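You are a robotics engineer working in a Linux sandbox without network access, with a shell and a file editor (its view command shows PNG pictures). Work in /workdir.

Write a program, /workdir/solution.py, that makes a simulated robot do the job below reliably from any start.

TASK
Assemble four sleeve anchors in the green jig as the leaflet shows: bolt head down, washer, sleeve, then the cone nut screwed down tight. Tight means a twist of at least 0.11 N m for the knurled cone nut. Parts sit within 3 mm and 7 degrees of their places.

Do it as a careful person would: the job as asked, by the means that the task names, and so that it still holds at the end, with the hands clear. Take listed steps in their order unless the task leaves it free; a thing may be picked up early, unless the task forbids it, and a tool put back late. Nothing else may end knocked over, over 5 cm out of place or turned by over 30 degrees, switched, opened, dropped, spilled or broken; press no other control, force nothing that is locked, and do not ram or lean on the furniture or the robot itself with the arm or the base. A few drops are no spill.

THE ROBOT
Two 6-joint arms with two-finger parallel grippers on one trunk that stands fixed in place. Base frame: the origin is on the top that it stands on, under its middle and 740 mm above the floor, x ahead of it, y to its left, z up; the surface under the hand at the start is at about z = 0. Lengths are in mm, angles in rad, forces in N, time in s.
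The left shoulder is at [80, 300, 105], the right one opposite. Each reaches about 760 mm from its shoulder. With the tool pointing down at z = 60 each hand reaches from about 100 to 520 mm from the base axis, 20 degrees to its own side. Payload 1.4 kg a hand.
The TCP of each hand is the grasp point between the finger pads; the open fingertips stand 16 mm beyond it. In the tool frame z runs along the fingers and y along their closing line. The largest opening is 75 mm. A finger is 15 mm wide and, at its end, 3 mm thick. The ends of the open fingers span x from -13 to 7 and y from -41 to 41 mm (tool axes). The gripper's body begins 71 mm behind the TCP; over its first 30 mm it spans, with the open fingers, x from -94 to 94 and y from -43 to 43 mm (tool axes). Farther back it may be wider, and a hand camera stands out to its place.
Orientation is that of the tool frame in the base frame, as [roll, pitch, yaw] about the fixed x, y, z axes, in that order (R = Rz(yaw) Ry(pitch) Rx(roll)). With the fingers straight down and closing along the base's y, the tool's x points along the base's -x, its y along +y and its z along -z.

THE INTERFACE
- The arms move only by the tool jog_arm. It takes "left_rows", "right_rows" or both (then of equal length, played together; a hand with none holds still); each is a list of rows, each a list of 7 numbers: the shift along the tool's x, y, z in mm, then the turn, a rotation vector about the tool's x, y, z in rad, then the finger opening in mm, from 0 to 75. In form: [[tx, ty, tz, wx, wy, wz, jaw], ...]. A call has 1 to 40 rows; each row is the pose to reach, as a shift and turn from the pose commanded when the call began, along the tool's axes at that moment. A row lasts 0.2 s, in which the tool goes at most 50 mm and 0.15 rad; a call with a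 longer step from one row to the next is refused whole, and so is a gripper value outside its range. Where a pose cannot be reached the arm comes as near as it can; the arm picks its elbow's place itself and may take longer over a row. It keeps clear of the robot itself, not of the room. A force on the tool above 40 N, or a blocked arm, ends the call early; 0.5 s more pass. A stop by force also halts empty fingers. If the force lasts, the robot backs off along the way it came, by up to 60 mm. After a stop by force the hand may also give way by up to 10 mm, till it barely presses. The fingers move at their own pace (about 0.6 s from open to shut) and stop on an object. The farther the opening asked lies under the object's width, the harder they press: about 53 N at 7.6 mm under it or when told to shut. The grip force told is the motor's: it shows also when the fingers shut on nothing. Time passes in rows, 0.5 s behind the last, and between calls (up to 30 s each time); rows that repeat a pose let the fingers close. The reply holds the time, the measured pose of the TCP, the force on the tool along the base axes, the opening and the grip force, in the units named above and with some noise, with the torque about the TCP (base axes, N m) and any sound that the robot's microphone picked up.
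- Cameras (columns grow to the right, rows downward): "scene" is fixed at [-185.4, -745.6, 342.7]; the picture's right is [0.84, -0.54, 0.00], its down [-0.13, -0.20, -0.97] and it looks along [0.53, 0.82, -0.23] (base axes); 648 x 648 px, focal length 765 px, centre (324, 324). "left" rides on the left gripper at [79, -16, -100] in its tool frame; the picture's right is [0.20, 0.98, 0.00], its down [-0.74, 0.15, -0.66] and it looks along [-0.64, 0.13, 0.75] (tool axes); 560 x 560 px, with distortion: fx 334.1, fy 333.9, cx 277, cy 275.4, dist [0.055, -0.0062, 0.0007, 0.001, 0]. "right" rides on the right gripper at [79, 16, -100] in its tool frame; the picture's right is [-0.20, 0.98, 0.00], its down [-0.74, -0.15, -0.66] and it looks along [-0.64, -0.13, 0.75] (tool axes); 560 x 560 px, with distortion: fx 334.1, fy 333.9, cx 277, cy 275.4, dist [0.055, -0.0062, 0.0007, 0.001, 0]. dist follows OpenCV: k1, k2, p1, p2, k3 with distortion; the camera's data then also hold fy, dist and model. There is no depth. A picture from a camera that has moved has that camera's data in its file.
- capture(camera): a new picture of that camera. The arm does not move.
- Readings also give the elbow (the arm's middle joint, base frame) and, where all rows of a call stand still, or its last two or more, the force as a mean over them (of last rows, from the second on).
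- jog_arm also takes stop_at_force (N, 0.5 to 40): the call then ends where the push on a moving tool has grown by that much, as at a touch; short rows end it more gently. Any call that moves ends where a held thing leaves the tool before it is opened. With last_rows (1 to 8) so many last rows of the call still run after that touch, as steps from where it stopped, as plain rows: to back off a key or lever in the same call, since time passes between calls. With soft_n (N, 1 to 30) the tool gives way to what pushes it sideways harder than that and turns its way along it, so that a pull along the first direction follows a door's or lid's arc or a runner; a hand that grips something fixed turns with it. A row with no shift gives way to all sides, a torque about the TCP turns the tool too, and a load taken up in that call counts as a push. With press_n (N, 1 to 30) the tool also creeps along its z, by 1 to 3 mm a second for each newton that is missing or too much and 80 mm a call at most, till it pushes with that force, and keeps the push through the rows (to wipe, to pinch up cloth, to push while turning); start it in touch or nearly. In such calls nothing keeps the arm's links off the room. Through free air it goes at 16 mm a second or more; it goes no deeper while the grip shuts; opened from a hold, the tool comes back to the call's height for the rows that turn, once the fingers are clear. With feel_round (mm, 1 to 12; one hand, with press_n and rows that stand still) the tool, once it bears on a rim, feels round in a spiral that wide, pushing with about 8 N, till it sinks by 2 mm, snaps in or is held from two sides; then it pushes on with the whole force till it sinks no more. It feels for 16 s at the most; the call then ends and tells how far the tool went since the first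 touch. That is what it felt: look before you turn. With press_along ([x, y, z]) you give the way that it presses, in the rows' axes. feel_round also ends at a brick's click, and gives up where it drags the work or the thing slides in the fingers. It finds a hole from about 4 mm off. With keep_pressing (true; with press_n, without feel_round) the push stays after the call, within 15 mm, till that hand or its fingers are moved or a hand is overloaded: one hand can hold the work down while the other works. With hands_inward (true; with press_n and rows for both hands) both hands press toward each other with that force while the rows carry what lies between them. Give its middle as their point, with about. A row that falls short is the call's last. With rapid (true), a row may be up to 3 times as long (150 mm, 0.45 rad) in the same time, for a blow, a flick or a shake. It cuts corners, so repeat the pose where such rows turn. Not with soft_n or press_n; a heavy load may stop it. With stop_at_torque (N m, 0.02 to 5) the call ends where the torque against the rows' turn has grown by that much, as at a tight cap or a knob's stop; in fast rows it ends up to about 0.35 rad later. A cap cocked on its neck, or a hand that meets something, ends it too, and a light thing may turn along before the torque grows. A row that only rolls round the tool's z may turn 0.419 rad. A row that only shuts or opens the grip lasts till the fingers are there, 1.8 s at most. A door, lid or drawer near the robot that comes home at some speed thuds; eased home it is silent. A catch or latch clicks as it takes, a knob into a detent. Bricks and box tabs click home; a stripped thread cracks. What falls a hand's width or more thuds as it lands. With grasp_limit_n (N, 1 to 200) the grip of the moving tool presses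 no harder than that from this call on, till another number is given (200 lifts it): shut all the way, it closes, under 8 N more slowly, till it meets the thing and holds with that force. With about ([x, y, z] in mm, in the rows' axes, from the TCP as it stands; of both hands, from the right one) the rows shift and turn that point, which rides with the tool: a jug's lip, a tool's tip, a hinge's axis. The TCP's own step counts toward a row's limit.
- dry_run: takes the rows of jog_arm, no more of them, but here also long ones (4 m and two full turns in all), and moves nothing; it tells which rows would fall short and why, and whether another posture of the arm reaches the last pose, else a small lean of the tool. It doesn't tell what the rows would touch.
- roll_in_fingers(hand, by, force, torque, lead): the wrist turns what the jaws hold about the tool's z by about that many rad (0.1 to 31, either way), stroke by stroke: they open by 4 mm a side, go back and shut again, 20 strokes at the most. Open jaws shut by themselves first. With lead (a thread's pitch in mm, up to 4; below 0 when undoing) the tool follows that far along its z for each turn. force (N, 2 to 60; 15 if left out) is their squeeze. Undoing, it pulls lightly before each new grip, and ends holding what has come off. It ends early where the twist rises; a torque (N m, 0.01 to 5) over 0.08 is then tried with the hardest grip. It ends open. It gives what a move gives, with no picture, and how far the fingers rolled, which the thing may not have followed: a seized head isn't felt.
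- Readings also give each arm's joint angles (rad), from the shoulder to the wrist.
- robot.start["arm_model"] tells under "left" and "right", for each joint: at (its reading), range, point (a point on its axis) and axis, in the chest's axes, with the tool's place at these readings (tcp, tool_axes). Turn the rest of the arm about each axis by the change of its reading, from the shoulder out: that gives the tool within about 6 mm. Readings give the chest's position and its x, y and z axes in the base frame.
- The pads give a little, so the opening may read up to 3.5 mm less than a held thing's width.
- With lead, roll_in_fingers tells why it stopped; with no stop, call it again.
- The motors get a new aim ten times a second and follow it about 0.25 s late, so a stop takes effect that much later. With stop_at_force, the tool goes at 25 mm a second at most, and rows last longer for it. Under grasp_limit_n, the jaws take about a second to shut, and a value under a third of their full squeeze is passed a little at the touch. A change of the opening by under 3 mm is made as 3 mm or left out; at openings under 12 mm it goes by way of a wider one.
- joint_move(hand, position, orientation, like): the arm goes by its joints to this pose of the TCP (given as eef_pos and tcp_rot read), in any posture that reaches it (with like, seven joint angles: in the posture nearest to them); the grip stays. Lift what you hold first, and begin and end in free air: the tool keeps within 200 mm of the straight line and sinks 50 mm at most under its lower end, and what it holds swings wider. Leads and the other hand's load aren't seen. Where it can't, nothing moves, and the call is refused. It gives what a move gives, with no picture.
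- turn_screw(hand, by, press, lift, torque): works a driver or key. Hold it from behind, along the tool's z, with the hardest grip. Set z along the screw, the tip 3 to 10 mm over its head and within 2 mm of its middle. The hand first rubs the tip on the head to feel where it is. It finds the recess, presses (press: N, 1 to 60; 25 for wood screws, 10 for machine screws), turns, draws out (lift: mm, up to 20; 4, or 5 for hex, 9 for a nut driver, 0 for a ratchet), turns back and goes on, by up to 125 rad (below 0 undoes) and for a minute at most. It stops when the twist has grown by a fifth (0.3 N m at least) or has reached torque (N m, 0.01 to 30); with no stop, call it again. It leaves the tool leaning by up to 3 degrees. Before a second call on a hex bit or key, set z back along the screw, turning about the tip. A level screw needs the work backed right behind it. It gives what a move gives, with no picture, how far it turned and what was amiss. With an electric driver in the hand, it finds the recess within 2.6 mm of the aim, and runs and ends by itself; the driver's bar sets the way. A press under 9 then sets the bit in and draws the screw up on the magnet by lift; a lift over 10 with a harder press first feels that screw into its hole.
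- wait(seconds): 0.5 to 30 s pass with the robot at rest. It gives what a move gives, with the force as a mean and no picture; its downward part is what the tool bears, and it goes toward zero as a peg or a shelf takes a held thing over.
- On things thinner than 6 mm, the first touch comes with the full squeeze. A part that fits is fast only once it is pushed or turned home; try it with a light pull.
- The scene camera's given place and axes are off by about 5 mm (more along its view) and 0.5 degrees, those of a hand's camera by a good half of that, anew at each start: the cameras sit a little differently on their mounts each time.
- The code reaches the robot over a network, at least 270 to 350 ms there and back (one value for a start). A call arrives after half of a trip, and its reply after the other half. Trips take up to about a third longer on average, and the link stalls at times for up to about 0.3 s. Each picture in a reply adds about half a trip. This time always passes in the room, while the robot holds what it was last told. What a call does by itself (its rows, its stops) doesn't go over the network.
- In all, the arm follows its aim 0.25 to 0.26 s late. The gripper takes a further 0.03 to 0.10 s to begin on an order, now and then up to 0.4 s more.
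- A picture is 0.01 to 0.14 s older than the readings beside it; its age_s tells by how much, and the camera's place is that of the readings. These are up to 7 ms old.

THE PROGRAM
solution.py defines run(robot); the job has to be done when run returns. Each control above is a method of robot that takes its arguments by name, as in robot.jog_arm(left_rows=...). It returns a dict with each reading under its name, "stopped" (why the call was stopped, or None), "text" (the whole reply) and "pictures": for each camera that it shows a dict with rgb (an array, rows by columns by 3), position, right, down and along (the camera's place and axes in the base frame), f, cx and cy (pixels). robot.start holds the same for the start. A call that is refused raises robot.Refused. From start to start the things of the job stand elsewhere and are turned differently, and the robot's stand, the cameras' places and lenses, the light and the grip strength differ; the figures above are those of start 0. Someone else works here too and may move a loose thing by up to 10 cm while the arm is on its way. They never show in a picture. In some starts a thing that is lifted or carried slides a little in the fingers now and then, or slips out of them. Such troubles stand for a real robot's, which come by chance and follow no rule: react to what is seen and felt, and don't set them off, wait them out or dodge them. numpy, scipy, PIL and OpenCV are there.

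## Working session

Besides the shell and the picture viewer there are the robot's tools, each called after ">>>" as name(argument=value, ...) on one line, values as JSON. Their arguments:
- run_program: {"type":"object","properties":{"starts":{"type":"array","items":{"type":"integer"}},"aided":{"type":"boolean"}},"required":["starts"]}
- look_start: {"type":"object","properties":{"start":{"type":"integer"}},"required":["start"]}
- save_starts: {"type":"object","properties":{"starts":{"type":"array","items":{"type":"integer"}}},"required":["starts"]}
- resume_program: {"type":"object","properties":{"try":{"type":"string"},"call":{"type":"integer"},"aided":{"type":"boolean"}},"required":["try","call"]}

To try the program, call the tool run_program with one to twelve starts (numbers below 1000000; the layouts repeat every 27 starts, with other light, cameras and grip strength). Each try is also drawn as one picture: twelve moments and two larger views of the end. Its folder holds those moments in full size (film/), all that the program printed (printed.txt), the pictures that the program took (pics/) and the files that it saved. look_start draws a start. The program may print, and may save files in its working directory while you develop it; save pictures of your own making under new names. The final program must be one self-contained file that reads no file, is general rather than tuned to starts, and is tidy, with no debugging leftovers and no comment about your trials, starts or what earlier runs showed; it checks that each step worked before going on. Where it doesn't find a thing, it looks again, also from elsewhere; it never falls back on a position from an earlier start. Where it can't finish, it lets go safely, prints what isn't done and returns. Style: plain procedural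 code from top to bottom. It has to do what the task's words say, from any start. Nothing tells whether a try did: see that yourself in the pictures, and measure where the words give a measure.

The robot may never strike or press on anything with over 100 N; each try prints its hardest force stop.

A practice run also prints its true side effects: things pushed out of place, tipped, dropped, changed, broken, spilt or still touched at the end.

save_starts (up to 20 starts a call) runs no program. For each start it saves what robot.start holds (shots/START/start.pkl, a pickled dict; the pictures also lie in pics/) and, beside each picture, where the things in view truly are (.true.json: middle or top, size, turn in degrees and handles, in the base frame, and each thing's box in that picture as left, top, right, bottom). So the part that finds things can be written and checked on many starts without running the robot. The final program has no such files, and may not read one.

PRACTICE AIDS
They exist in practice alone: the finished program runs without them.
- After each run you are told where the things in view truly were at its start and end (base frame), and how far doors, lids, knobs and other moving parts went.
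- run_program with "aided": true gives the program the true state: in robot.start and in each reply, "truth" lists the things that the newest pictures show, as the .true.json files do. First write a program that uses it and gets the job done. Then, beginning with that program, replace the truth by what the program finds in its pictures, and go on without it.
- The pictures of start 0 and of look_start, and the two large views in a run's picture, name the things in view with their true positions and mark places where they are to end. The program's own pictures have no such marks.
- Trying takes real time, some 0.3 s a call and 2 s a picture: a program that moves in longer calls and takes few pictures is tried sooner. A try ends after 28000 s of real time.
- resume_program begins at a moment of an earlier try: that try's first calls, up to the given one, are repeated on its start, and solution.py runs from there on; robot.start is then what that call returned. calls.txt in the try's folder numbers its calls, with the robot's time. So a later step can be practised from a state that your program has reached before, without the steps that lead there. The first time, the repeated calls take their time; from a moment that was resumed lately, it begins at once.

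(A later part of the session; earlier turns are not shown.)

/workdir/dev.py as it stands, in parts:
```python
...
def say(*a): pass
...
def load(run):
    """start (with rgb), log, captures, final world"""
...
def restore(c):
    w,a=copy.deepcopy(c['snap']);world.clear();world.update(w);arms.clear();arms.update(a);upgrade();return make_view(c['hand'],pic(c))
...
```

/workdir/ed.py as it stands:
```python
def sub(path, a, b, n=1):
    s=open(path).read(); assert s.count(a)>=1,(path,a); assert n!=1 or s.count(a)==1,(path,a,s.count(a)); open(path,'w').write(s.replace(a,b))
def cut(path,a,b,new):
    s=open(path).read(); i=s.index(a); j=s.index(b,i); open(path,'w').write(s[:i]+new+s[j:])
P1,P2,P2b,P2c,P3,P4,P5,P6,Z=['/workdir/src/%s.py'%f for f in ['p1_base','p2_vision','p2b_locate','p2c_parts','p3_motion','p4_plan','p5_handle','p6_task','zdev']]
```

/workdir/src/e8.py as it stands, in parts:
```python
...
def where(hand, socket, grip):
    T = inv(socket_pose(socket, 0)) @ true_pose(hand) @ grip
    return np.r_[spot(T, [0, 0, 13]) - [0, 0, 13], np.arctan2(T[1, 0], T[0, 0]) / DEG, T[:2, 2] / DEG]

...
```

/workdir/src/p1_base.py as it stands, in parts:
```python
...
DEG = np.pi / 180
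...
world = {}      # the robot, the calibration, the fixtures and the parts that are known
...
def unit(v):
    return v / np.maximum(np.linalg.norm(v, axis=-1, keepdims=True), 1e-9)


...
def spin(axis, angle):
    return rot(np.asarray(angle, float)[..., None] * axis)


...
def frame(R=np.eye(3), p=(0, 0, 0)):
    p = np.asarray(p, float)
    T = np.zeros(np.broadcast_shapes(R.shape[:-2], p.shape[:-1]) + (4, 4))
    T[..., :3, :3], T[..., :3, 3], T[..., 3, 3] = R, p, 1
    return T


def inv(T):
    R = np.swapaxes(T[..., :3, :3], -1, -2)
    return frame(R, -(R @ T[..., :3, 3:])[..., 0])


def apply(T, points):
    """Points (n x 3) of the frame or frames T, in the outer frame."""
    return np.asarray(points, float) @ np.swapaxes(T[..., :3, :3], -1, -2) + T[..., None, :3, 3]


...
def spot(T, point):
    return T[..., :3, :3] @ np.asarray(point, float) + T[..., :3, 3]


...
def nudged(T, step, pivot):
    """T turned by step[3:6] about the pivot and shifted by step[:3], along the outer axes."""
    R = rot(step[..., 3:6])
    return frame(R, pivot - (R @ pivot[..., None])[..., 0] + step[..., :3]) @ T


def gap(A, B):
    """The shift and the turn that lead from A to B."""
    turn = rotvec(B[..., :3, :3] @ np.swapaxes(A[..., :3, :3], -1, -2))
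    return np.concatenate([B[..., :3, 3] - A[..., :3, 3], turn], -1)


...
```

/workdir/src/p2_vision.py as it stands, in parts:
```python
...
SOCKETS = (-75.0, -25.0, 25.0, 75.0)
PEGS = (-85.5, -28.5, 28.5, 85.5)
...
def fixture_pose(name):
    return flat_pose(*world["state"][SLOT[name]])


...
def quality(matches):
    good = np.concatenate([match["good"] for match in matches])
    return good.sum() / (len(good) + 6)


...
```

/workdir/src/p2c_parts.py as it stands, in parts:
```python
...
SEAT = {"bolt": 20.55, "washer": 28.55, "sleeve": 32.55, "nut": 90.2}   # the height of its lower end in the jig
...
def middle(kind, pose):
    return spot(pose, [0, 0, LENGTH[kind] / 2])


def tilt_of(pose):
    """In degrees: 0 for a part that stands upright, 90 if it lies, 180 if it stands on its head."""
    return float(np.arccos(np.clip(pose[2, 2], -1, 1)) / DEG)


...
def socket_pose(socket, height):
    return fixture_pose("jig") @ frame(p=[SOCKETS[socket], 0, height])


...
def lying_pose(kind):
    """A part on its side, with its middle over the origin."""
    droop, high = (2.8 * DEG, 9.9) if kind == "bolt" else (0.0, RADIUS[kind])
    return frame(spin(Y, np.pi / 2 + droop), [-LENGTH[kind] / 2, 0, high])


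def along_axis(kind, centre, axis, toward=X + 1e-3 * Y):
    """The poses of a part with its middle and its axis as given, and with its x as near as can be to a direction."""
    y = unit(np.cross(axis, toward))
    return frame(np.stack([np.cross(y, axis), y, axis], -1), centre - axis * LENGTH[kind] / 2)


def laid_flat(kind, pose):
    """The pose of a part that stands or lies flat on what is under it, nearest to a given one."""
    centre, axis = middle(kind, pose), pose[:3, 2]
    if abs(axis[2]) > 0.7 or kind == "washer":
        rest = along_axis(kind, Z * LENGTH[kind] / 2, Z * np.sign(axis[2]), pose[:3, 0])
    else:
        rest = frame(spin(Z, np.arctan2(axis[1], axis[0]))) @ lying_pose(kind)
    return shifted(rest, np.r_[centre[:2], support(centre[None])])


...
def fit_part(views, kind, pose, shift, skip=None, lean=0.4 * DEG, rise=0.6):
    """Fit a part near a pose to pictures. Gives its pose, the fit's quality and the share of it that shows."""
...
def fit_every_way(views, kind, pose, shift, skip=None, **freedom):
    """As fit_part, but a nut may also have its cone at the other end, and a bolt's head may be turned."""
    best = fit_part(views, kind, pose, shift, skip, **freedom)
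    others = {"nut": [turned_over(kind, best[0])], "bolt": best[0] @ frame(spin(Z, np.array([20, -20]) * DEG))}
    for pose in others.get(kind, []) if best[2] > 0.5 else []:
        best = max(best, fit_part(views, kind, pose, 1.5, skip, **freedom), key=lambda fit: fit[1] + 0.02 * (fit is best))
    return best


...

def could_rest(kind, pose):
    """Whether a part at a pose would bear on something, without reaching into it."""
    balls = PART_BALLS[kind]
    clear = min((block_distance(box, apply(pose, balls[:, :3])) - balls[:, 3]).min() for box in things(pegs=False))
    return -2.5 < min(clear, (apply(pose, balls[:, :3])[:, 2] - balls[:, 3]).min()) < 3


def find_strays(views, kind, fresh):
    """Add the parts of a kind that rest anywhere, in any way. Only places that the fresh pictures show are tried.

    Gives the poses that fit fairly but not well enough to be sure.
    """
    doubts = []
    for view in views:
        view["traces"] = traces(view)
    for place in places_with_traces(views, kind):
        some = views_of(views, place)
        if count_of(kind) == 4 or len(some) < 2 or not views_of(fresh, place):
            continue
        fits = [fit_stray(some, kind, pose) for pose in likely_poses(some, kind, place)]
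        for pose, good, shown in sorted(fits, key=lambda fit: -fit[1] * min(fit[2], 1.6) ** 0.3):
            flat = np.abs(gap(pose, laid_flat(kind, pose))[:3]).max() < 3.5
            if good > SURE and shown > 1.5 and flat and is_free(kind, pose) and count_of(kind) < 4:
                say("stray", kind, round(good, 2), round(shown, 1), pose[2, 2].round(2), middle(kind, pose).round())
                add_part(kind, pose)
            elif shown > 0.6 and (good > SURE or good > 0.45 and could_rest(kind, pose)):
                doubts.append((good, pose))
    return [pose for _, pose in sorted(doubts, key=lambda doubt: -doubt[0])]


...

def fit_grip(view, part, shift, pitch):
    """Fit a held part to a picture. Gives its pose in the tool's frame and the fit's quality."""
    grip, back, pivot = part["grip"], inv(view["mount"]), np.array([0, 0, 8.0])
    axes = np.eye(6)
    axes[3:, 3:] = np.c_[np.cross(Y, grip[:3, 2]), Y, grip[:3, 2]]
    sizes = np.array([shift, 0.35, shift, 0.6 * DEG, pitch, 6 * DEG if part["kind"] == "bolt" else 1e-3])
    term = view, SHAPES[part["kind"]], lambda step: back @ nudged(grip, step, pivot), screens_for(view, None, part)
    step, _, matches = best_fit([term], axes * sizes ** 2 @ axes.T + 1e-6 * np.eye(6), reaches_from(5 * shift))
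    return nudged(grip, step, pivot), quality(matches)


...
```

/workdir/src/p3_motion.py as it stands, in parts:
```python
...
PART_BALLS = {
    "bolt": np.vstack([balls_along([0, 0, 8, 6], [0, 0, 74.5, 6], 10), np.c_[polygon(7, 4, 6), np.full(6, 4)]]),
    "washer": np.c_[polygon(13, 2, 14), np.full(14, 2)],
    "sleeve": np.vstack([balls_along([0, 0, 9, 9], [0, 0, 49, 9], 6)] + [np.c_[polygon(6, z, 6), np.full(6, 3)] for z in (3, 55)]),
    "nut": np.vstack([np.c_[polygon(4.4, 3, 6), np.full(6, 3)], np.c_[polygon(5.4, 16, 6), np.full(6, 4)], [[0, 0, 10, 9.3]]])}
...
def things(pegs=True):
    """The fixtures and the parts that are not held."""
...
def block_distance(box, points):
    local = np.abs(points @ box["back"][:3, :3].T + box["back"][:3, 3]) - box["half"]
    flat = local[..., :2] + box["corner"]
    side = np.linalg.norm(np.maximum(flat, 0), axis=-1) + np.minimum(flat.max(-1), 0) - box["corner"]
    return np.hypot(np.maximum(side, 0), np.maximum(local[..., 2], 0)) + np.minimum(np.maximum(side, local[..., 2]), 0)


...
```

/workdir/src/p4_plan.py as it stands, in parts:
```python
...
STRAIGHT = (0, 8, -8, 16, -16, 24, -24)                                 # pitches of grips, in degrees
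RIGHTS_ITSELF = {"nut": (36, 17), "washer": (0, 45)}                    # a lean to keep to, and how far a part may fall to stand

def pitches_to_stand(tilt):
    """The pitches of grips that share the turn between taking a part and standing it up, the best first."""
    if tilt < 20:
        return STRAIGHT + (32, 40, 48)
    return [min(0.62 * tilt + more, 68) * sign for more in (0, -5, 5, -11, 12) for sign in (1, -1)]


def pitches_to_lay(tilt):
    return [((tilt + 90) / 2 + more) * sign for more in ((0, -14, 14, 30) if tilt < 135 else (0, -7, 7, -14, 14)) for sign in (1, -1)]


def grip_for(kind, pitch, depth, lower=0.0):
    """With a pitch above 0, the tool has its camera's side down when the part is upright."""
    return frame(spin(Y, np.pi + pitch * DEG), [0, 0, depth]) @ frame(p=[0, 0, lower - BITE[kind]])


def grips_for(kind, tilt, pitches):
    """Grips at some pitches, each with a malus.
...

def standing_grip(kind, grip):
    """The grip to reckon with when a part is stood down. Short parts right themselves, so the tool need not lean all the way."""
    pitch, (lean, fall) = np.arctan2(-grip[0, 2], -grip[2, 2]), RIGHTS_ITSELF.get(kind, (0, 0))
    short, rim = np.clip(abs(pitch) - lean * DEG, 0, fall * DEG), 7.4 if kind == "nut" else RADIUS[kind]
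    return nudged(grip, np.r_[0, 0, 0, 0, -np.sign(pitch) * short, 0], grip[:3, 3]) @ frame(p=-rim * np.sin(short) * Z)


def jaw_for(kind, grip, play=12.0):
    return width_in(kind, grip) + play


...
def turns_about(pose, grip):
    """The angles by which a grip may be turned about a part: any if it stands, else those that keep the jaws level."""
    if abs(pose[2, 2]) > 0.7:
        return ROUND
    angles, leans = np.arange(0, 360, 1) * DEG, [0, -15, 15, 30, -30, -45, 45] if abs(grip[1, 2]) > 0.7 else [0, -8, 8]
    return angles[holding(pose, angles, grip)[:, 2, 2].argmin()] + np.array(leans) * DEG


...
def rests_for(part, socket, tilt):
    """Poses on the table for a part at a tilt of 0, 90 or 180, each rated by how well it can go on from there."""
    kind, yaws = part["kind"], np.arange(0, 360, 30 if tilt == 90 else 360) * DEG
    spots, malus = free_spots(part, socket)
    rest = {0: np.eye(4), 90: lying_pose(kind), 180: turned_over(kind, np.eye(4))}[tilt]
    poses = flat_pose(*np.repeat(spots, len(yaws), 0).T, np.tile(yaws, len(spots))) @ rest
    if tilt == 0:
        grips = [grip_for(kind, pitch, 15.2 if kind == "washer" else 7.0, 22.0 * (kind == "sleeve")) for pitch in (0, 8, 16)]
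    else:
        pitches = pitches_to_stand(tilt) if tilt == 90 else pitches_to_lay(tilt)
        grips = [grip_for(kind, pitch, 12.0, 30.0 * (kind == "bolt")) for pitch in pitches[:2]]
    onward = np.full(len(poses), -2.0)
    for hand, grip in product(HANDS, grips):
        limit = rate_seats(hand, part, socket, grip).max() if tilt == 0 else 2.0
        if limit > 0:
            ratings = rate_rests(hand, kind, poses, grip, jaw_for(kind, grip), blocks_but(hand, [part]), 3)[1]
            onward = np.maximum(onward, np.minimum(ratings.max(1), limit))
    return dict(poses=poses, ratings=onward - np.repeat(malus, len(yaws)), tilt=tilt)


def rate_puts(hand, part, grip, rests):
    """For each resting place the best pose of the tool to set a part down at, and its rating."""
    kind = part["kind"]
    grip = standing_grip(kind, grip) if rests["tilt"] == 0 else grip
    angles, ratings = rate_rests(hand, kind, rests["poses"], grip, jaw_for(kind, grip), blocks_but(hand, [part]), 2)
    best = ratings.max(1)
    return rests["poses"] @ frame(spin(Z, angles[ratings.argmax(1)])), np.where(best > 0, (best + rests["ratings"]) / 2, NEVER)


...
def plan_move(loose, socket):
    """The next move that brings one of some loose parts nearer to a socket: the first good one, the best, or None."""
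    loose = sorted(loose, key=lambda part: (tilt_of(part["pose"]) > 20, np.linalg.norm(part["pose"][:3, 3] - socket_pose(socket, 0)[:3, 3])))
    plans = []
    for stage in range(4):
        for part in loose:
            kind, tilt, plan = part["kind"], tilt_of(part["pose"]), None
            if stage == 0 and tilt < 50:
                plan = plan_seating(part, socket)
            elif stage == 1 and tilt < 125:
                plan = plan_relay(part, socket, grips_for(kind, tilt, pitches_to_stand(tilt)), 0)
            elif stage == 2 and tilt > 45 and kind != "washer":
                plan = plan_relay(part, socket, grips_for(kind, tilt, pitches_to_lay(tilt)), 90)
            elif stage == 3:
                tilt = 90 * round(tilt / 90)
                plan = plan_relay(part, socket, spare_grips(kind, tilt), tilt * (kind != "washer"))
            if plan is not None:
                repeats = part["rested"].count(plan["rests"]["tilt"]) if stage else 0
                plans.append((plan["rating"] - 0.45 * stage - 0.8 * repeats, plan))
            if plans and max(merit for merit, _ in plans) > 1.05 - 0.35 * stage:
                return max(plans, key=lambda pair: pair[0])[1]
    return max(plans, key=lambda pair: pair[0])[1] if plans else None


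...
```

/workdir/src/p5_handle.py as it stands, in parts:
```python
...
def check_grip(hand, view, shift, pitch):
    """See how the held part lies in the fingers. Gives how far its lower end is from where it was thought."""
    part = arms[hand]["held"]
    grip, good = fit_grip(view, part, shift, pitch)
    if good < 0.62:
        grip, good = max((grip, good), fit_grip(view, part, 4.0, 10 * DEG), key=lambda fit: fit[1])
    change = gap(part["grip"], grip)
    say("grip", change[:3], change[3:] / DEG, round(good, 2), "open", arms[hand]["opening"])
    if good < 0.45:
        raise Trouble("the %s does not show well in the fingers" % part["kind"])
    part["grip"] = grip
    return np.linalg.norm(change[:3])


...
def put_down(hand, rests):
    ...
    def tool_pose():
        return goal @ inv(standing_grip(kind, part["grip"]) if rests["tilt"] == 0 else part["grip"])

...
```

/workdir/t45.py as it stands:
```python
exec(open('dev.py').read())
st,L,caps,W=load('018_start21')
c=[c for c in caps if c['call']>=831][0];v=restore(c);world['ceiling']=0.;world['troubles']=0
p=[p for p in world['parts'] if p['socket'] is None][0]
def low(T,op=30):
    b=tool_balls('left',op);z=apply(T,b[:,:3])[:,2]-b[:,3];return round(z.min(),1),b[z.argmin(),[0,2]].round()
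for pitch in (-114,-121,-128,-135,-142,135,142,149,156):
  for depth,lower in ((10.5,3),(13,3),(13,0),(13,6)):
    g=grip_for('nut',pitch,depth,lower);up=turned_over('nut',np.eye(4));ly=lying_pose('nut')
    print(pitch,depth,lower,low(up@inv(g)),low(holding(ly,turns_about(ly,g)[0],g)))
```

```bash
cd /workdir; export OMP_NUM_THREADS=1; cat > /tmp/e.py <<'E'
from ed import *
cut(P4,'def standing_grip(kind, grip):','def jaw_for(','''def resting_grip(kind, grip, tilt):
    """The grip to reckon with when a part is set down at a tilt. Short parts fall the last bit, so the tool leans less."""
    pitch, (lean, fall) = np.arctan2(-grip[0, 2], -grip[2, 2]), FALLS.get((kind, tilt), (0, 0))
    short = np.sign(pitch) * np.clip(abs(pitch) - (tilt + lean) * DEG, 0, fall * DEG)
    down, balls = spin(Y, pitch - short - np.sign(pitch) * tilt * DEG)[:, 2], PART_BALLS[kind]
    centres = apply(grip, balls[:, :3])
    return nudged(grip, np.r_[0, 0, 0, -short * Y], centres[(centres @ down + balls[:, 3]).argmax()])


''')
sub(P4,'''RIGHTS_ITSELF = {"nut": (36, 17), "washer": (0, 45)}                    # a lean to keep to, and how far a part may fall to stand''',
'''# For a part that is set down at a tilt: the lean that the tool keeps to, and how far the part may fall for that.
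FALLS = {("nut", 0): (36, 17), ("nut", 90): (28, 20), ("washer", 0): (0, 45)}''')
sub(P4,'(0, -7, 7, -14, 14)) for sign','(7, 0, 14, 21, -7)) for sign')
sub(P4,'''    grip = standing_grip(kind, grip) if rests["tilt"] == 0 else grip''','''    grip = resting_grip(kind, grip, rests["tilt"])''')
sub(P5,'''inv(standing_grip(kind, part["grip"]) if rests["tilt"] == 0 else part["grip"])''','''inv(resting_grip(kind, part["grip"], rests["tilt"]))''')
sub(P4,'''        pitches = pitches_to_stand(tilt) if tilt == 90 else pitches_to_lay(tilt)
        grips = [grip_for(kind, pitch, 12.0, 30.0 * (kind == "bolt")) for pitch in pitches[:2]]
''','''        pitches = pitches_to_stand(tilt) if tilt == 90 else pitches_to_lay(tilt)
        grips = [grip for grip, _ in grips_for(kind, tilt, pitches[:2])[1::3]]
''')
sub(P4,'if stage == 0 and tilt < 50:','if stage == 0 and tilt < 45:')
sub(P2c,'''    y = unit(np.cross(axis, toward))''','''    y = unit(np.cross(axis, toward + [2e-4, 3e-4, 5e-4]))''')
sub(P2c,'toward=X + 1e-3 * Y)','toward=X)')
sub(P2c,'Z * np.sign(axis[2]), pose[:3, 0])','Z * np.copysign(1, axis[2]), pose[:3, 0])')
sub(P2c,'''            flat = np.abs(gap(pose, laid_flat(kind, pose))[:3]).max() < 3.5''','''            flat = np.abs(pose[:3, 3] - laid_flat(kind, pose)[:3, 3]).max() < 3.5''')
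sub(P2c,'''    for pose in others.get(kind, []) if best[2] > 0.5 else []:
        best = max(best, fit_part(views, kind, pose, 1.5, skip, **freedom), key=lambda fit: fit[1] + 0.02 * (fit is best))''','''    bias = 0.07 if kind == "nut" and skip is not None else 0.02
    for pose in others.get(kind, []) if best[2] > 0.5 else []:
        best = max(best, fit_part(views, kind, pose, 1.5, skip, **freedom), key=lambda fit: fit[1] + bias * (fit is best))''')
cut(P2c,'def could_rest(kind, pose):','def find_strays(','''def could_rest(kind, pose):
    """Whether a part at a pose would bear on something, without reaching into it but for the holes of the jig and the rack."""
    points, radii = apply(pose, PART_BALLS[kind][:, :3]), PART_BALLS[kind][:, 3]
    holes = [spot(fixture_pose(name), [x, y, 0]) for name, row, y in (("jig", SOCKETS, 0), ("rack", PEGS, 32))
             if name in world["found"] for x in row]
    clear = np.min([block_distance(box, points) for box in things(pegs=False)] + [points[:, 2]], 0) - radii
    in_hole = (np.linalg.norm(points[:, None, :2] - np.array(holes)[:, :2], axis=2).min(1) < 14) & (points[:, 2] > 12)
    return -2.5 < np.where(in_hole, np.maximum(clear, 0), clear).min() < 3


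''')
sub(P2c,'''def fit_grip(view, part, shift, pitch):
    """Fit a held part to a picture. Gives its pose in the tool's frame and the fit's quality."""
    grip, back, pivot = part["grip"], inv(view["mount"]), np.array([0, 0, 8.0])''','''def fit_grip(view, part, shift, pitch, turn=0.0):
    """Fit a held part to a picture, maybe turned about its axis. Gives its pose in the tool's frame and the fit's quality."""
    grip, back, pivot = part["grip"] @ frame(spin(Z, turn)), inv(view["mount"]), np.array([0, 0, 8.0])''')
sub(P5,'''    change = gap(part["grip"], grip)
''','''    change, part["grip"] = gap(part["grip"], grip), grip if good > 0.45 else part["grip"]
    for turn in (20 * DEG, -20 * DEG) if part["kind"] == "bolt" else ():
        turned, better = fit_grip(view, part, shift, pitch, turn)
        if better > good + 0.04:
            say("head turned", round(good, 2), round(better, 2))
            grip, good = turned, better
''')
E
python /tmp/e.py; grep -n "def check_grip" -A22 src/p5_handle.py; grep -n "check_grip(" src/*.py; python t45.py >/dev/null; cat > t48.py <<'E'
"""synthetic drops: plan chains for parts at given tilts in free places"""
exec(open('dev.py').read())
def pitch(g): return 'END' if abs(g[1,2])>.7 else round(np.degrees(np.arctan2(-g[0,2],-g[2,2])))
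def chain_of(p,s):
    o=''
    for k in range(6):
        for tr in (0,2,4):
            world['troubles']=tr;pl=plan_move([p],s)
            if pl is not None: break
        if pl is None: return o+'STUCK'
        o+='%s%s(%.1f%s)'%(pl['hand'][0],pitch(pl['grip']),pl['rating'],'!'*(tr//2))
        if pl['rests'] is None: return o
        p['pose']=None;g,r=rate_puts(pl['hand'],p,pl['grip'],pl['rests']);p['pose']=g[r.argmax()];p['rested']+=[pl['rests']['tilt']];o+='[%d,%d,%d]>'%(*middle(p['kind'],p['pose'])[:2],pl['rests']['tilt'])
    return o+'LOOP'
if __name__=='__main__':
    st,L,caps,W=load('018_start21');c=[c for c in caps if c['call']>=831][0];v=restore(c);world['ceiling']=0.
    p=[p for p in world['parts'] if p['socket'] is None][0];p['rested']=[];print(chain_of(p,3))
    for kind,pi,t in (('nut',-56,0),('nut',-135,90),('nut',149,90),('washer',-56,0)):
        g=grip_for(kind,pi,12.);rg=resting_grip(kind,g,t);goal=np.eye(4) if t==0 else lying_pose(kind)
        if t: goal=goal@frame(spin(Z,turns_about(goal,rg)[0]))
        T=goal@inv(rg);a=T@g;b=PART_BALLS[kind];print(kind,pi,'lean',np.degrees(np.arccos(-T[2,2])).round(),'tilt',round(tilt_of(a)),'low',(apply(a,b[:,:3])[:,2]-b[:,3]).min().round(2))
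    st,L,caps,W=load('018_start17');v=restore(caps[-1]);world['ceiling']=0.
    for p in world['parts']:
        if p['kind']=='bolt': print(middle('bolt',p['pose']),tilt_of(p['pose']),could_rest('bolt',(lambda q:(p.update(pose=None),q)[1])(q:=p['pose'])));p['pose']=q
    for s in range(4):
        loose=[p for p in world['parts'] if p['kind']=='bolt' and p['socket'] is None];world['troubles']=0
        pl=plan_move(loose,s) if loose else None
        if pl is None: print('none');break
        p=pl['part'];print(middle('bolt',p['pose']),chain_of(p,s));p.update(socket=s,pose=socket_pose(s,SEAT['bolt']))
E
python t48.py
```

```text
71:def check_grip(hand, view, shift, pitch):
72-    """See how the held part lies in the fingers. Gives how far its lower end is from where it was thought."""
73-    part = arms[hand]["held"]
74-    grip, good = fit_grip(view, part, shift, pitch)
75-    if good < 0.62:
76-        grip, good = max((grip, good), fit_grip(view, part, 4.0, 10 * DEG), key=lambda fit: fit[1])
77-    change, part["grip"] = gap(part["grip"], grip), grip if good > 0.45 else part["grip"]
78-    for turn in (20 * DEG, -20 * DEG) if part["kind"] == "bolt" else ():
79-        turned, better = fit_grip(view, part, shift, pitch, turn)
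80-        if better > good + 0.04:
81-            say("head turned", round(good, 2), round(better, 2))
82-            grip, good = turned, better
83-    say("grip", change[:3], change[3:] / DEG, round(good, 2), "open", arms[hand]["opening"])
84-    if good < 0.45:
85-        raise Trouble("the %s does not show well in the fingers" % part["kind"])
86-    part["grip"] = grip
87-    return np.linalg.norm(change[:3])
88-
89-
90-def take(plan):
91-    """Look at a part from above, pick it up and see how it lies in the fingers."""
92-    hand, part, jaw = plan["hand"], plan["part"], plan["jaw"]
93-    kind, arm, part["pose"] = part["kind"], arms[hand], plan["pose"]
src/p5_handle.py:71:def check_grip(hand, view, shift, pitch):
src/p5_handle.py:119:    check_grip(hand, look(hand), 1.0, 3 * DEG)
src/p5_handle.py:137:    check_grip(hand, look(hand), 0.7, 2 * DEG)
src/p5_handle.py:200:        check_grip(hand, view, 0.6, 1.5 * DEG)
src/p5_handle.py:204:        check_grip(hand, look(hand), 1.0, 1.5 * DEG)
l-142(1.8)[370,280,90]>l-56(1.8)[380,260,0]>l8(1.8)
nut -56 lean 39.0 tilt 17 low 0.0
nut -135 lean 28.0 tilt 107 low -0.23
nut 149 lean 39.0 tilt 110 low -0.23
washer -56 lean 11.0 tilt 45 low -0.0
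[273.16 325.66  33.48] 90.50287294535136 True
[264.4  376.71  46.58] 46.70483614653138 True
[264.4  376.71  46.58] l29(1.9)[270,210,0]>l0(2.0)
[273.16 325.66  33.48] l56(0.8)[120,100,0]>l0(2.0)
none
```

```bash
cd /workdir && ls && wc -l src/*.py && cat mk.sh && cat src/p6_task.py
```

```text
__pycache__
calls.py
dev.py
ed.py
fake.py
mk.sh
mkres.py
mont.py
old
pics
runs
shots
solution.py
src
start0
summ.py
t1.py
t10.py
t11.py
t12.py
t13.py
t14.py
t15.py
t16.py
t17.py
t18.py
t19.py
t2.py
t20.py
t21.py
t22.py
t23.py
t24.py
t25.py
t26.py
t27.py
t28.py
t29.py
t3.py
t30.py
t31.py
t32.py
t33.py
t34.py
t35.py
t36.py
t37.py
t38.py
t39.py
t4.py
t40.py
t41.py
t42.py
t43.py
t44.py
t45.py
t46.py
t47.py
t48.py
t5.py
t6.py
t7.py
t8.py
t9.py
t9b.py
tr.py
v
     3 src/_res.py
     1 src/drops.py
    33 src/e10.py
    35 src/e2.py
    47 src/e3.py
    23 src/e4.py
    15 src/e5.py
    16 src/e6.py
    79 src/e7.py
    69 src/e8.py
    26 src/e9.py
    26 src/exp_base.py
    46 src/kin.py
   230 src/p1_base.py
   334 src/p2_vision.py
   260 src/p2b_locate.py
   310 src/p2c_parts.py
   319 src/p3_motion.py
   289 src/p4_plan.py
   287 src/p5_handle.py
   211 src/p6_task.py
    52 src/vis0.py
    46 src/zdev.py
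  2757 total
cd /workdir; cat src/p1_base.py src/p2_vision.py src/p2b_locate.py src/p2c_parts.py src/p3_motion.py src/p4_plan.py src/p5_handle.py src/p6_task.py "$@" src/zdev.py > solution.py; python -m py_compile solution.py


# ---------------------------------------------------------------- finding things

FIRST_LOOKS = np.array([[240, 380], [240, 130], [240, -170]])
SWEEP = grid([130, 250, 360], np.arange(-560, 561, 140))


def find_fixtures(names, targets):
    """Look at one target after another till the named fixtures have shown, and at each from three sides."""
    views, names = [], set(names)
    for target in targets:
        world["hints"] = []
        views += look_at(target, 330, 0.0)
        for hint in world["hints"][:2]:
            views += look_at(hint, 330, 0.5)
        while shown := sorted(names & {name for view in views for name in view["fixtures"]}):
            names.remove(shown[0])
            for heading in (-0.9, 0.9, 0.0):
                views += look_at(fixture_pose(shown[0])[:2, 3], 310, heading)
        if not names:
            break
    return views


def settle_doubt(views, kind, pose, tried):
    """Look from two more sides at what might be a part, and add it if it still fits. Gives the new views."""
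    place = middle(kind, pose)
    failures = sum(np.linalg.norm(place - other) < 8 for other in world["mistaken"] + 2 * tried)
    if count_of(kind) == 4 or failures > 1 or not is_free(kind, pose):
        return []
    tried.append(place)
    fresh = look_at(place, 260, -0.9) + look_at(place, 260, 0.9)
    pose, good, shown = fit_stray(views_of(fresh, place) + views_of(views, place, 2), kind, pose)
    say("doubt", kind, round(good, 2), round(shown, 1), pose[2, 2].round(2), middle(kind, pose).round())
    if shown > 1.1 and good > (0.5 if could_rest(kind, pose) else SURE + 0.04):
        add_part(kind, pose)
    return fresh


def search_parts(views, near):
    """Find the parts that are not known in some pictures, and then in new ones, in ever wider rounds about a place."""
    targets = [near + 110 * np.array([np.cos(angle), np.sin(angle)]) for angle in np.arange(5) * 0.8 * np.pi]
    targets += sorted(SWEEP, key=lambda target: np.linalg.norm(target - near))
    fresh, tried = views, []
    while len(world["parts"]) + world["gone"] < 16:
        doubts = [(kind, pose) for kind in KINDS for pose in find_parts(views, kind, fresh)[:3]]
        fresh = [view for kind, pose in doubts for view in settle_doubt(views, kind, pose, tried)]
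        while not fresh and len(world["parts"]) + world["gone"] < 16:
            if targets:
                fresh = look_at(targets.pop(0), 280, world["random"].uniform(-1, 1))
            else:
                world["gone"] = 16 - len(world["parts"])
        views = views[-20:] + fresh


def footprint(view):
    """The place on the table in the middle of what a picture shows of it."""
    camera = view["pose"]
    ray = camera[:3, :3] @ [0, -0.45, 1]
    return camera[:2, 3] - ray[:2] * camera[2, 3] / min(ray[2], -0.3)


def survey():
    """Find the fixtures, the leaflet, the bare table and all parts. Till then the hands keep high."""
    for hand in HANDS:
        arms[hand]["mounted"] = calibrate_mount(make_view(hand, world["robot"].start["pictures"][hand]))
    views = find_fixtures(FIXTURES, np.vstack([FIRST_LOOKS, sorted(SWEEP, key=lambda target: abs(target[0] - 250))]))
    if "jig" not in world["found"]:
        raise Trouble("the jig was not found")
    for hand in HANDS[::-1]:
        for heading in (0.6, -0.6, 0.0):
            own = [view["fixtures"] for view in views if view["hand"] == hand and view["fixtures"]]
            if len(own) < 4 or not any("jig" in names for names in own):
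                views += look_at(fixture_pose("jig")[:2, 3], 310, heading, [hand])
    for view in views:
        locate(view, learn=False)
    find_leaflet(views)
    world["bare"] = find_bare_table(views)
    search_parts(views, fixture_pose("board")[:2, 3])
    say("survey", len(views), world["state"][48:], [(part["kind"], *middle(part["kind"], part["pose"]).round().tolist()) for part in world["parts"]])
    world["ceiling"] = 0.0


def take_stock(near):
    """Look over a place where something went wrong, and bring what is known up to date."""
    world["ceiling"] = TALLEST
    loosen(1.5)
    views = look_at(near, 290, -0.5) + look_at(near, 290, 0.5)
    for name in FIXTURES:
        if any(name in view["missed"] for view in views) and not any(name in view["fixtures"] for view in views):
            place = fixture_pose(name)[:2, 3]
            views += find_fixtures([name], place + np.array([[0, 0], [0, 110], [0, -110], [-90, 0], [90, 0]]))
    for view in views:
        locate(view, learn=False)
    for part in sorted(world["parts"], key=lambda part: -KINDS.index(part["kind"])):
        if part["pose"] is None or part["socket"] is not None and len(stack_of(part["socket"])) > KINDS.index(part["kind"]) + 1:
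            continue
        close = [view for view in views if np.linalg.norm(footprint(view) - part["pose"][:2, 3]) < 150]
        pose, good, shown = fit_every_way(close, part["kind"], part["pose"], 2.0, part)
        say("stock", part["kind"], part["socket"], middle(part["kind"], pose).round(), round(good, 2), round(shown, 2))
        if shown > 0.8 and (good < 0.45 if part["socket"] is None else not sits(close, part)):
            forget(part)
        elif good > 0.55 and part["socket"] is None:
            part["pose"] = pose
    search_parts(views, near)
    world["ceiling"] = 0.0


# ---------------------------------------------------------------- the job

def get_clear():
    """Bring the hands up after a trouble. Gives the place to look at, as a rule where the working hand was."""
    hand = min(HANDS, key=lambda hand: true_pose(hand)[2, 3] + 500 * arms[hand]["parked"])
    arm, near = arms[hand], true_pose(hand)[:2, 3] if world["focus"] is None else world["focus"]
    world["focus"] = None
    for other in filter(has_slipped, HANDS):
        forget(arms[other]["held"])
        arms[other]["held"] = None
    if arm["held"] is None and arm["jaw"] < arm["opening"] + 2:
        set_jaw(hand, max(arm["opening"] + 10, 28))
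    rise_clear(hand, TALLEST + 32 + (0 if arm["held"] is None else BITE[arm["held"]["kind"]]))
    return near


def set_aside(hand, socket):
    """Put the held part on the table: upright if the grip allows."""
    part = arms[hand]["held"]
    choices = [rests_for(part, socket, tilt) for tilt in {"washer": [0], "nut": [0, 90, 180]}.get(part["kind"], [0, 90])]
    put_down(hand, max(choices, key=lambda rests: rate_puts(hand, part, part["grip"], rests)[1].max() + (rests["tilt"] == 0)))


def advance(kind, socket, may_seat):
    """Make one move toward having a kind of part in a socket."""
    holder = next((hand for hand in HANDS if arms[hand]["held"] is not None), None)
    if holder is not None:
        part = arms[holder]["held"]
        if may_seat and part["kind"] == kind and rate_seats(holder, part, socket, part["grip"]).max() > 0.2:
            return seat(holder, socket)
        return set_aside(holder, socket)
    if kind in stack_of(socket):
        return screw_down(socket)
    loose = [part for part in world["parts"] if part["kind"] == kind and part["socket"] is None]
    plan = plan_move(loose, socket)
    if plan is None:
        world["focus"] = loose[0]["pose"][:2, 3] if loose else None
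        if world["troubles"] % 3 == 2:      # what is known of them may be wrong, so they are searched for anew
            world.update(parts=[part for part in world["parts"] if not any(part is other for other in loose)], gone=0)
        raise Trouble("no %s can be taken" % kind)
    take(plan)
    return seat(plan["hand"], socket) if plan["rests"] is None else put_down(plan["hand"], plan["rests"])


def next_job(given_up):
    """The first step of the leaflet that is not done: a kind of part and a socket. None if there is none."""
    for kind in KINDS:
        for socket in range(4):
            part = stack_of(socket).get(kind)
            if socket not in given_up and (part is None or kind == "nut" and "twist" not in part):
                return kind, socket
    return None


def assemble(refused):
    """Work through the leaflet. A step that goes wrong is tried again after a new look, up to a point."""
    given_up, moves, troubles, lost_at, checks = set(), {}, {}, None, 0
    while (job := next_job(given_up)) is not None or checks < 3:
        try:
            if lost_at is not None:
                lost_at = None
                take_stock(get_clear())
            elif job is None:
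                take_stock(fixture_pose("jig")[:2, 3])
                checks += 1 if next_job(given_up) else 3
            else:
                moves[job], world["troubles"] = moves.get(job, 0) + 1, troubles.get(job, 0)
                advance(*job, world["troubles"] % 3 < 2)
        except (Trouble, refused) as trouble:
            print("trouble:", trouble)
            say("TROUBLE", trouble)
            lost_at, troubles[job] = True, troubles.get(job, 0) + 1
        if troubles.get(job, 0) > 7 or moves.get(job, 0) > 16:
            if job is None:
                return
            given_up.add(job[1])


def run(robot):
    set_up(robot)
    try:
        survey()
        assemble(robot.Refused)
    except (Trouble, robot.Refused) as trouble:
        print("trouble:", trouble)
    for hand in HANDS:
        for _ in range(3):
            try:
                if arms[hand]["held"] is not None:
                    set_aside(hand, 0)
                park(hand)
            except (Trouble, robot.Refused) as trouble:
                print("trouble:", trouble)
    for socket in range(4):
        stack = stack_of(socket)
        missing = [kind for kind in KINDS if kind not in stack]
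        if missing:
            print("anchor %d is not done: it has no %s" % (socket + 1, ", ".join(missing)))
        elif "twist" not in stack["nut"]:
            print("anchor %d is not done: its nut is not tight" % (socket + 1))
        else:
            print("anchor %d is done, tightened to %.2f N m" % (socket + 1, stack["nut"]["twist"]))
```

```bash
cd /workdir && cat src/p1_base.py src/zdev.py src/drops.py
```

```text
"""Assemble four sleeve anchors in the green jig: bolts, washers, sleeves, then cone nuts.

Poses are 4 x 4 frames in the base frame, in mm. A part's frame has its origin in the middle of
its lower end and z along its axis. The arms' readings are off by millimetres and degrees, so every
picture of the jig and the two boards also corrects a model of each arm's errors.
"""
from itertools import product

import cv2
import numpy as np
from scipy.spatial import ConvexHull
from scipy.spatial.transform import Rotation

HANDS = ("left", "right")
SIDE = {"left": -1.0, "right": 1.0}
DEG = np.pi / 180
X, Y, Z = np.eye(3)
TALLEST = 112.0   # nothing of the job stands higher

arms = {}       # for each hand: its build, its last reading, the jaw order and the part it holds
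world = {}      # the robot, the calibration, the fixtures and the parts that are known


# ---------------------------------------------------------------- frames

def unit(v):
    return v / np.maximum(np.linalg.norm(v, axis=-1, keepdims=True), 1e-9)


def rot(vector):
    vector = np.array(vector, float)
    return Rotation.from_rotvec(vector.reshape(-1, 3)).as_matrix().reshape(vector.shape[:-1] + (3, 3))


def spin(axis, angle):
    return rot(np.asarray(angle, float)[..., None] * axis)


def rotvec(R):
    return Rotation.from_matrix(np.array(R).reshape(-1, 3, 3)).as_rotvec().reshape(R.shape[:-2] + (3,))


def frame(R=np.eye(3), p=(0, 0, 0)):
    p = np.asarray(p, float)
    T = np.zeros(np.broadcast_shapes(R.shape[:-2], p.shape[:-1]) + (4, 4))
    T[..., :3, :3], T[..., :3, 3], T[..., 3, 3] = R, p, 1
    return T


def inv(T):
    R = np.swapaxes(T[..., :3, :3], -1, -2)
    return frame(R, -(R @ T[..., :3, 3:])[..., 0])


def apply(T, points):
    """Points (n x 3) of the frame or frames T, in the outer frame."""
    return np.asarray(points, float) @ np.swapaxes(T[..., :3, :3], -1, -2) + T[..., None, :3, 3]


def local_points(T, points):
    return (points - T[:3, 3]) @ T[:3, :3]


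def spot(T, point):
    return T[..., :3, :3] @ np.asarray(point, float) + T[..., :3, 3]


def shifted(T, by):
    return frame(T[..., :3, :3], T[..., :3, 3] + by)


def nudged(T, step, pivot):
    """T turned by step[3:6] about the pivot and shifted by step[:3], along the outer axes."""
    R = rot(step[..., 3:6])
    return frame(R, pivot - (R @ pivot[..., None])[..., 0] + step[..., :3]) @ T


def gap(A, B):
    """The shift and the turn that lead from A to B."""
    turn = rotvec(B[..., :3, :3] @ np.swapaxes(A[..., :3, :3], -1, -2))
    return np.concatenate([B[..., :3, 3] - A[..., :3, 3], turn], -1)


def flat_pose(x, y, yaw, z=0.0):
    return frame(spin(Z, yaw), np.stack(np.broadcast_arrays(x, y, z), -1))


def wrap(angle, period=2 * np.pi):
    return (angle + period / 2) % period - period / 2


def grid(*axes):
    return np.stack(np.meshgrid(*axes, indexing="ij"), -1).reshape(-1, len(axes))


# ---------------------------------------------------------------- the arms and their errors

JOINTS = [0, 1, 3, 4, 5, 6]
CAMERA_MOUNT = {"left": frame(rot([-0.5992, -0.4879, 1.3038]), [78.7, -16.4, -100.2]),
                "right": frame(rot([-0.5144, -0.6326, 1.6897]), [78.7, 16.4, -100.2])}
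LINK_WEIGHTS = np.array([1.2, 1.0, 0.45, 0.4, 0.7]) * 9.81e-3

# The calibration holds, for each arm, joint offsets, sag under load, play, the error of its foot and
# that of its camera; behind the two arms follow x, y and yaw of each fixture.
OFFSET, SAG, PLAY, FOOT, MOUNT = (slice(0, 6), slice(6, 10), slice(10, 12), slice(12, 18), slice(18, 24))
ARM_MEAN = np.r_[np.zeros(6), np.array([0.05, 0.0, 0.3, 0.25, 0.15, 0.15]) * DEG, np.zeros(12)]
ARM_SPREAD = np.r_[np.array([0.9, 0.7, 0.8, 1.9, 1.9, 3.0, 0.04, 0.08, 0.15, 0.3, 0.1, 0.15]) * DEG,
                   5, 5, 2.5, np.array([0.7, 0.9, 0.2]) * DEG, 1.8, 1.8, 3.5, np.full(3, 0.2 * DEG)]
FIXTURES = ("jig", "rack", "board")
SLOT = {"left": np.arange(24), "right": np.arange(24, 48),
        "jig": np.arange(48, 51), "rack": np.arange(51, 54), "board": np.arange(54, 57)}


def set_up_arm(hand, start):
    """Link lengths and joint ranges, from the model that the robot gives of itself."""
    model = start["arm_model"][hand]
    at, points = np.array(model["at"])[JOINTS], np.array(model["point"])[JOINTS] + start["chest position"]
    axes, tool = np.array(model["axis"])[JOINTS], np.array(model["tool_axes"])
    tcp = np.array(model["tcp"]) + start["chest position"]
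    centre = points[4] + axes[4] * ((points[3] - points[4]) @ axes[4])
    fore = points[3] - points[2]
    arms[hand] = dict(
        foot=np.r_[points[0, :2], points[1, 2]], neck=np.linalg.norm((points[1] - points[0])[:2]),
        upper=np.linalg.norm(points[2] - points[1]), fore=np.linalg.norm(fore),
        wrist=np.linalg.norm(centre - points[3]), tool=tool @ (tcp - centre) * [1, 0, 1],
        crook=at[1] + at[2] - np.arctan2(fore @ np.cross(axes[1], Z), fore[2]),
        range=np.array(model["range"])[JOINTS], jaw=75.0, held=None, fix=np.eye(4), mounted=False, parked=False,
        shunned=[])


def chain(hand, q):
    """The tool's pose, and a point and the axis of each joint, for ideal joints at the angles q."""
    arm, side = arms[hand], SIDE[hand]
    swing = spin(Z, side * q[..., 0])
    shoulder = arm["foot"] + swing[..., 0] * arm["neck"]
    elbow = shoulder + (swing @ spin(Y, q[..., 1]))[..., 2] * arm["upper"]
    wrist = elbow + (swing @ spin(Y, q[..., 1] + q[..., 2] - arm["crook"]))[..., 2] * arm["fore"]
    bend = swing @ spin(Y, q[..., 1] + q[..., 2] + q[..., 3])
    centre = wrist + bend[..., 2] * arm["wrist"]
    R = bend @ spin(X, side * (q[..., 4] - np.pi / 2)) @ spin(Z, side * q[..., 5])
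    points = np.stack([arm["foot"] + 0 * elbow, shoulder, elbow, wrist, centre, centre], -2)
    axes = np.stack([side * swing[..., 2]] + [swing[..., 1]] * 3 + [side * bend[..., 0], side * R[..., 2]], -2)
    return frame(R, centre + R @ arm["tool"]), points, axes


def ideal_angles(hand, T):
    """The joint angles of an ideal arm for the pose T, and by how many mm the pose is within its span."""
    arm, side = arms[hand], SIDE[hand]
    centre = spot(T, -arm["tool"]) - arm["foot"]
    swing = np.arctan2(centre[..., 1], centre[..., 0])
    R = spin(Z, -swing) @ T[..., :3, :3]
    bend = np.arctan2(R[..., 0, 2], R[..., 2, 2]) % (2 * np.pi)
    out = np.hypot(centre[..., 0], centre[..., 1]) - arm["neck"] - arm["wrist"] * np.sin(bend)
    up = centre[..., 2] - arm["wrist"] * np.cos(bend)
    a, b, span = arm["upper"], arm["fore"], np.hypot(out, up)
    shoulder = np.arctan2(out, up) - np.arccos(np.clip((a * a + span ** 2 - b * b) / (2 * a * span), -1, 1))
    elbow = np.arccos(np.clip((span ** 2 - a * a - b * b) / (2 * a * b), -1, 1)) + arm["crook"]
    R = spin(Y, -bend) @ R
    yaw, roll = np.arctan2(-R[..., 1, 2], R[..., 2, 2]), np.arctan2(-R[..., 0, 1], R[..., 0, 0])
    q = [side * swing, shoulder, elbow, bend - shoulder - elbow, np.pi / 2 + side * yaw, side * roll]
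    return np.stack(q, -1), a + b - span


def gravity_torques(hand, q):
    T, points, axes = chain(hand, q)
    masses = np.stack([points[..., 1:3, :].mean(-2), points[..., 2:4, :].mean(-2), points[..., 3:5, :].mean(-2),
                       points[..., 4, :], spot(T, [-40, 0, -85])], -2)
    lever = masses[..., None, :, :] - points[..., 1:5, None, :]
    moment = axes[..., 1:5, None, 1] * lever[..., 0] - axes[..., 1:5, None, 0] * lever[..., 1]
    return (moment * LINK_WEIGHTS * np.triu(np.ones((4, 5)))).sum(-1)


def joint_errors(hand, q, error):
    torque = gravity_torques(hand, q)
    off = error[..., OFFSET] + np.zeros_like(q)
    off[..., 1:5] += error[..., SAG] * torque
    off[..., 3:5] += error[..., PLAY] * np.tanh(torque[..., 2:] / 0.1)
    return off


def foot_error(hand, error):
    return nudged(np.eye(4), error[..., FOOT], arms[hand]["foot"] * [1, 1, 0.6])


def arm_error(hand):
    return world["state"][SLOT[hand]]


def modelled_pose(hand, q, error):
    return foot_error(hand, error) @ chain(hand, q + joint_errors(hand, q, error))[0]


def camera_mount(hand, error):
    return CAMERA_MOUNT[hand] @ nudged(np.eye(4), error[..., MOUNT], np.zeros(3))


def true_pose(hand, q=None):
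    """Where the tool truly is: the error model, and what the last picture showed beyond it."""
    return modelled_pose(hand, arms[hand]["q"] if q is None else q, arm_error(hand)) @ arms[hand]["fix"]


def motor_angles(hand, T):
    """The readings at which the tool truly stands at T, and how far inside the joints' ranges they lie."""
    error, limits = arm_error(hand), arms[hand]["range"]
    q, slack = ideal_angles(hand, inv(foot_error(hand, error)) @ T @ inv(arms[hand]["fix"]))
    q = q - joint_errors(hand, q - error[OFFSET], error)
    room = np.minimum(q - limits[:, 0], limits[:, 1] - q).min(-1)
    return q, np.minimum(room, (slack - 8) / 150)


def note_reading(reply):
    for hand in HANDS:
        read = frame(Rotation.from_euler("xyz", reply[hand + "_tcp_rot"]).as_matrix(), reply[hand + "_eef_pos"])
        arms[hand].update(read=read, q=ideal_angles(hand, read)[0], opening=reply[hand + "_opening"],
                          force=np.array(reply[hand + "_contact_force"]),
                          torque=np.array(reply[hand + "_ft_torque"]))
    return reply


def set_up(robot):
    world.update(robot=robot, state=np.r_[ARM_MEAN, ARM_MEAN, np.zeros(9)], found=set(), leaflet=None, parts=[],
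                 ceiling=TALLEST, hints=[], mistaken=[], troubles=0, gone=0, focus=None, random=np.random.default_rng(1),
                 spread=np.diag(np.r_[ARM_SPREAD, ARM_SPREAD, np.ones(9)] ** 2))
    for hand in HANDS:
        set_up_arm(hand, robot.start)
    note_reading(robot.start)
    for arm in arms.values():
        arm["aim"] = arm["read"]




# ---- development logging (not part of the final program)
import pickle, copy, time, traceback
_LOG = []
_DROPS = globals().get('_DROPS', {})
_run = run
_OFF = _RESUME[0] if '_RESUME' in globals() else 0
def say(*a):
    with open('say.txt', 'a') as f: print('[%d %.0fs]' % (len(_LOG) + _OFF, _LOG[-1]['t']) if _LOG else '', *a, file=f)
def _snap(): return copy.deepcopy(({a: b for a, b in world.items() if a not in ('robot', 'views', 'dbg', 'slopes')}, arms))
class _Robot:
    def __init__(s, robot): s.robot = robot; s.start = robot.start; s.Refused = robot.Refused; s.t = 0; s.shut = None; s.rng = np.random.default_rng(int(abs(robot.start['left_contact_force'][2] * 1000) + robot.start['left_eef_pos'][0] * 10))
    def drop(s, k):
        hand = 'left' if 'left_rows' in k else 'right'; part = arms[hand]['held']; rows = np.array(k[hand + '_rows'])
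        if part is None or len(rows) < 7 or rows[0, 6] > 0 or len(k) > 1 or s.rng.random() > _DROPS.get(part['kind'], 0): return k
        at = s.rng.integers(2, len(rows) - 2); rows[at:, 6] = 45; say('INJECT', part['kind'], at, len(rows))
        s.shut = {hand + '_rows': [[0.] * 7]}
        return {hand + '_rows': rows.tolist()}
    def __getattr__(s, name):
        def call(**k):
            snap = _snap() if name == 'capture' else None
            if name == 'jog_arm' and _DROPS: k = s.drop(k)
            r = getattr(s.robot, name)(**k)
            if name == 'jog_arm' and s.shut: r = s.robot.jog_arm(**s.shut); s.shut = None
            s.t = r.get('t', s.t)
            e = {a: b for a, b in r.items() if a != 'pictures'}
            e['pictures'] = {c: {a: b for a, b in p.items() if a != 'rgb'} for c, p in r.get('pictures', {}).items()}
            _LOG.append(dict(name=name, args=k, reply=e, snap=snap, t=s.t, cpu=time.process_time()))
            if r.get('stopped'): say('STOPPED', r['stopped'])
            if name == 'jog_arm' and ('sound' in r['text'] or 'thud' in r['text'] or 'hear' in r['text']): say('SOUND', r['text'][-200:])
            return r
        return call
def run(robot):
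    np.set_printoptions(precision=2, suppress=True, linewidth=200)
    try:
        if _OFF:
            w, a = pickle.loads(zlib.decompress(base64.b64decode(_RESUME[1]))); world.update(w); arms.update(a); world['robot'] = _Robot(robot)
            resumed(world['robot'])
        else: _run(_Robot(robot))
    except Exception:
        say(traceback.format_exc()); print(traceback.format_exc()[-160:])
    finally:
        st = dict(robot.start, offset=_OFF); st['pictures'] = {c: {a: b for a, b in p.items() if a != 'rgb'} for c, p in st.get('pictures', {}).items()}
        pickle.dump((st, _LOG, _snap()), open('log.pkl', 'wb'))
        print('cpu', round(time.process_time()), 'calls', len(_LOG))
_DROPS = dict(bolt=0.07, washer=0.07, sleeve=0.06, nut=0.07)
```

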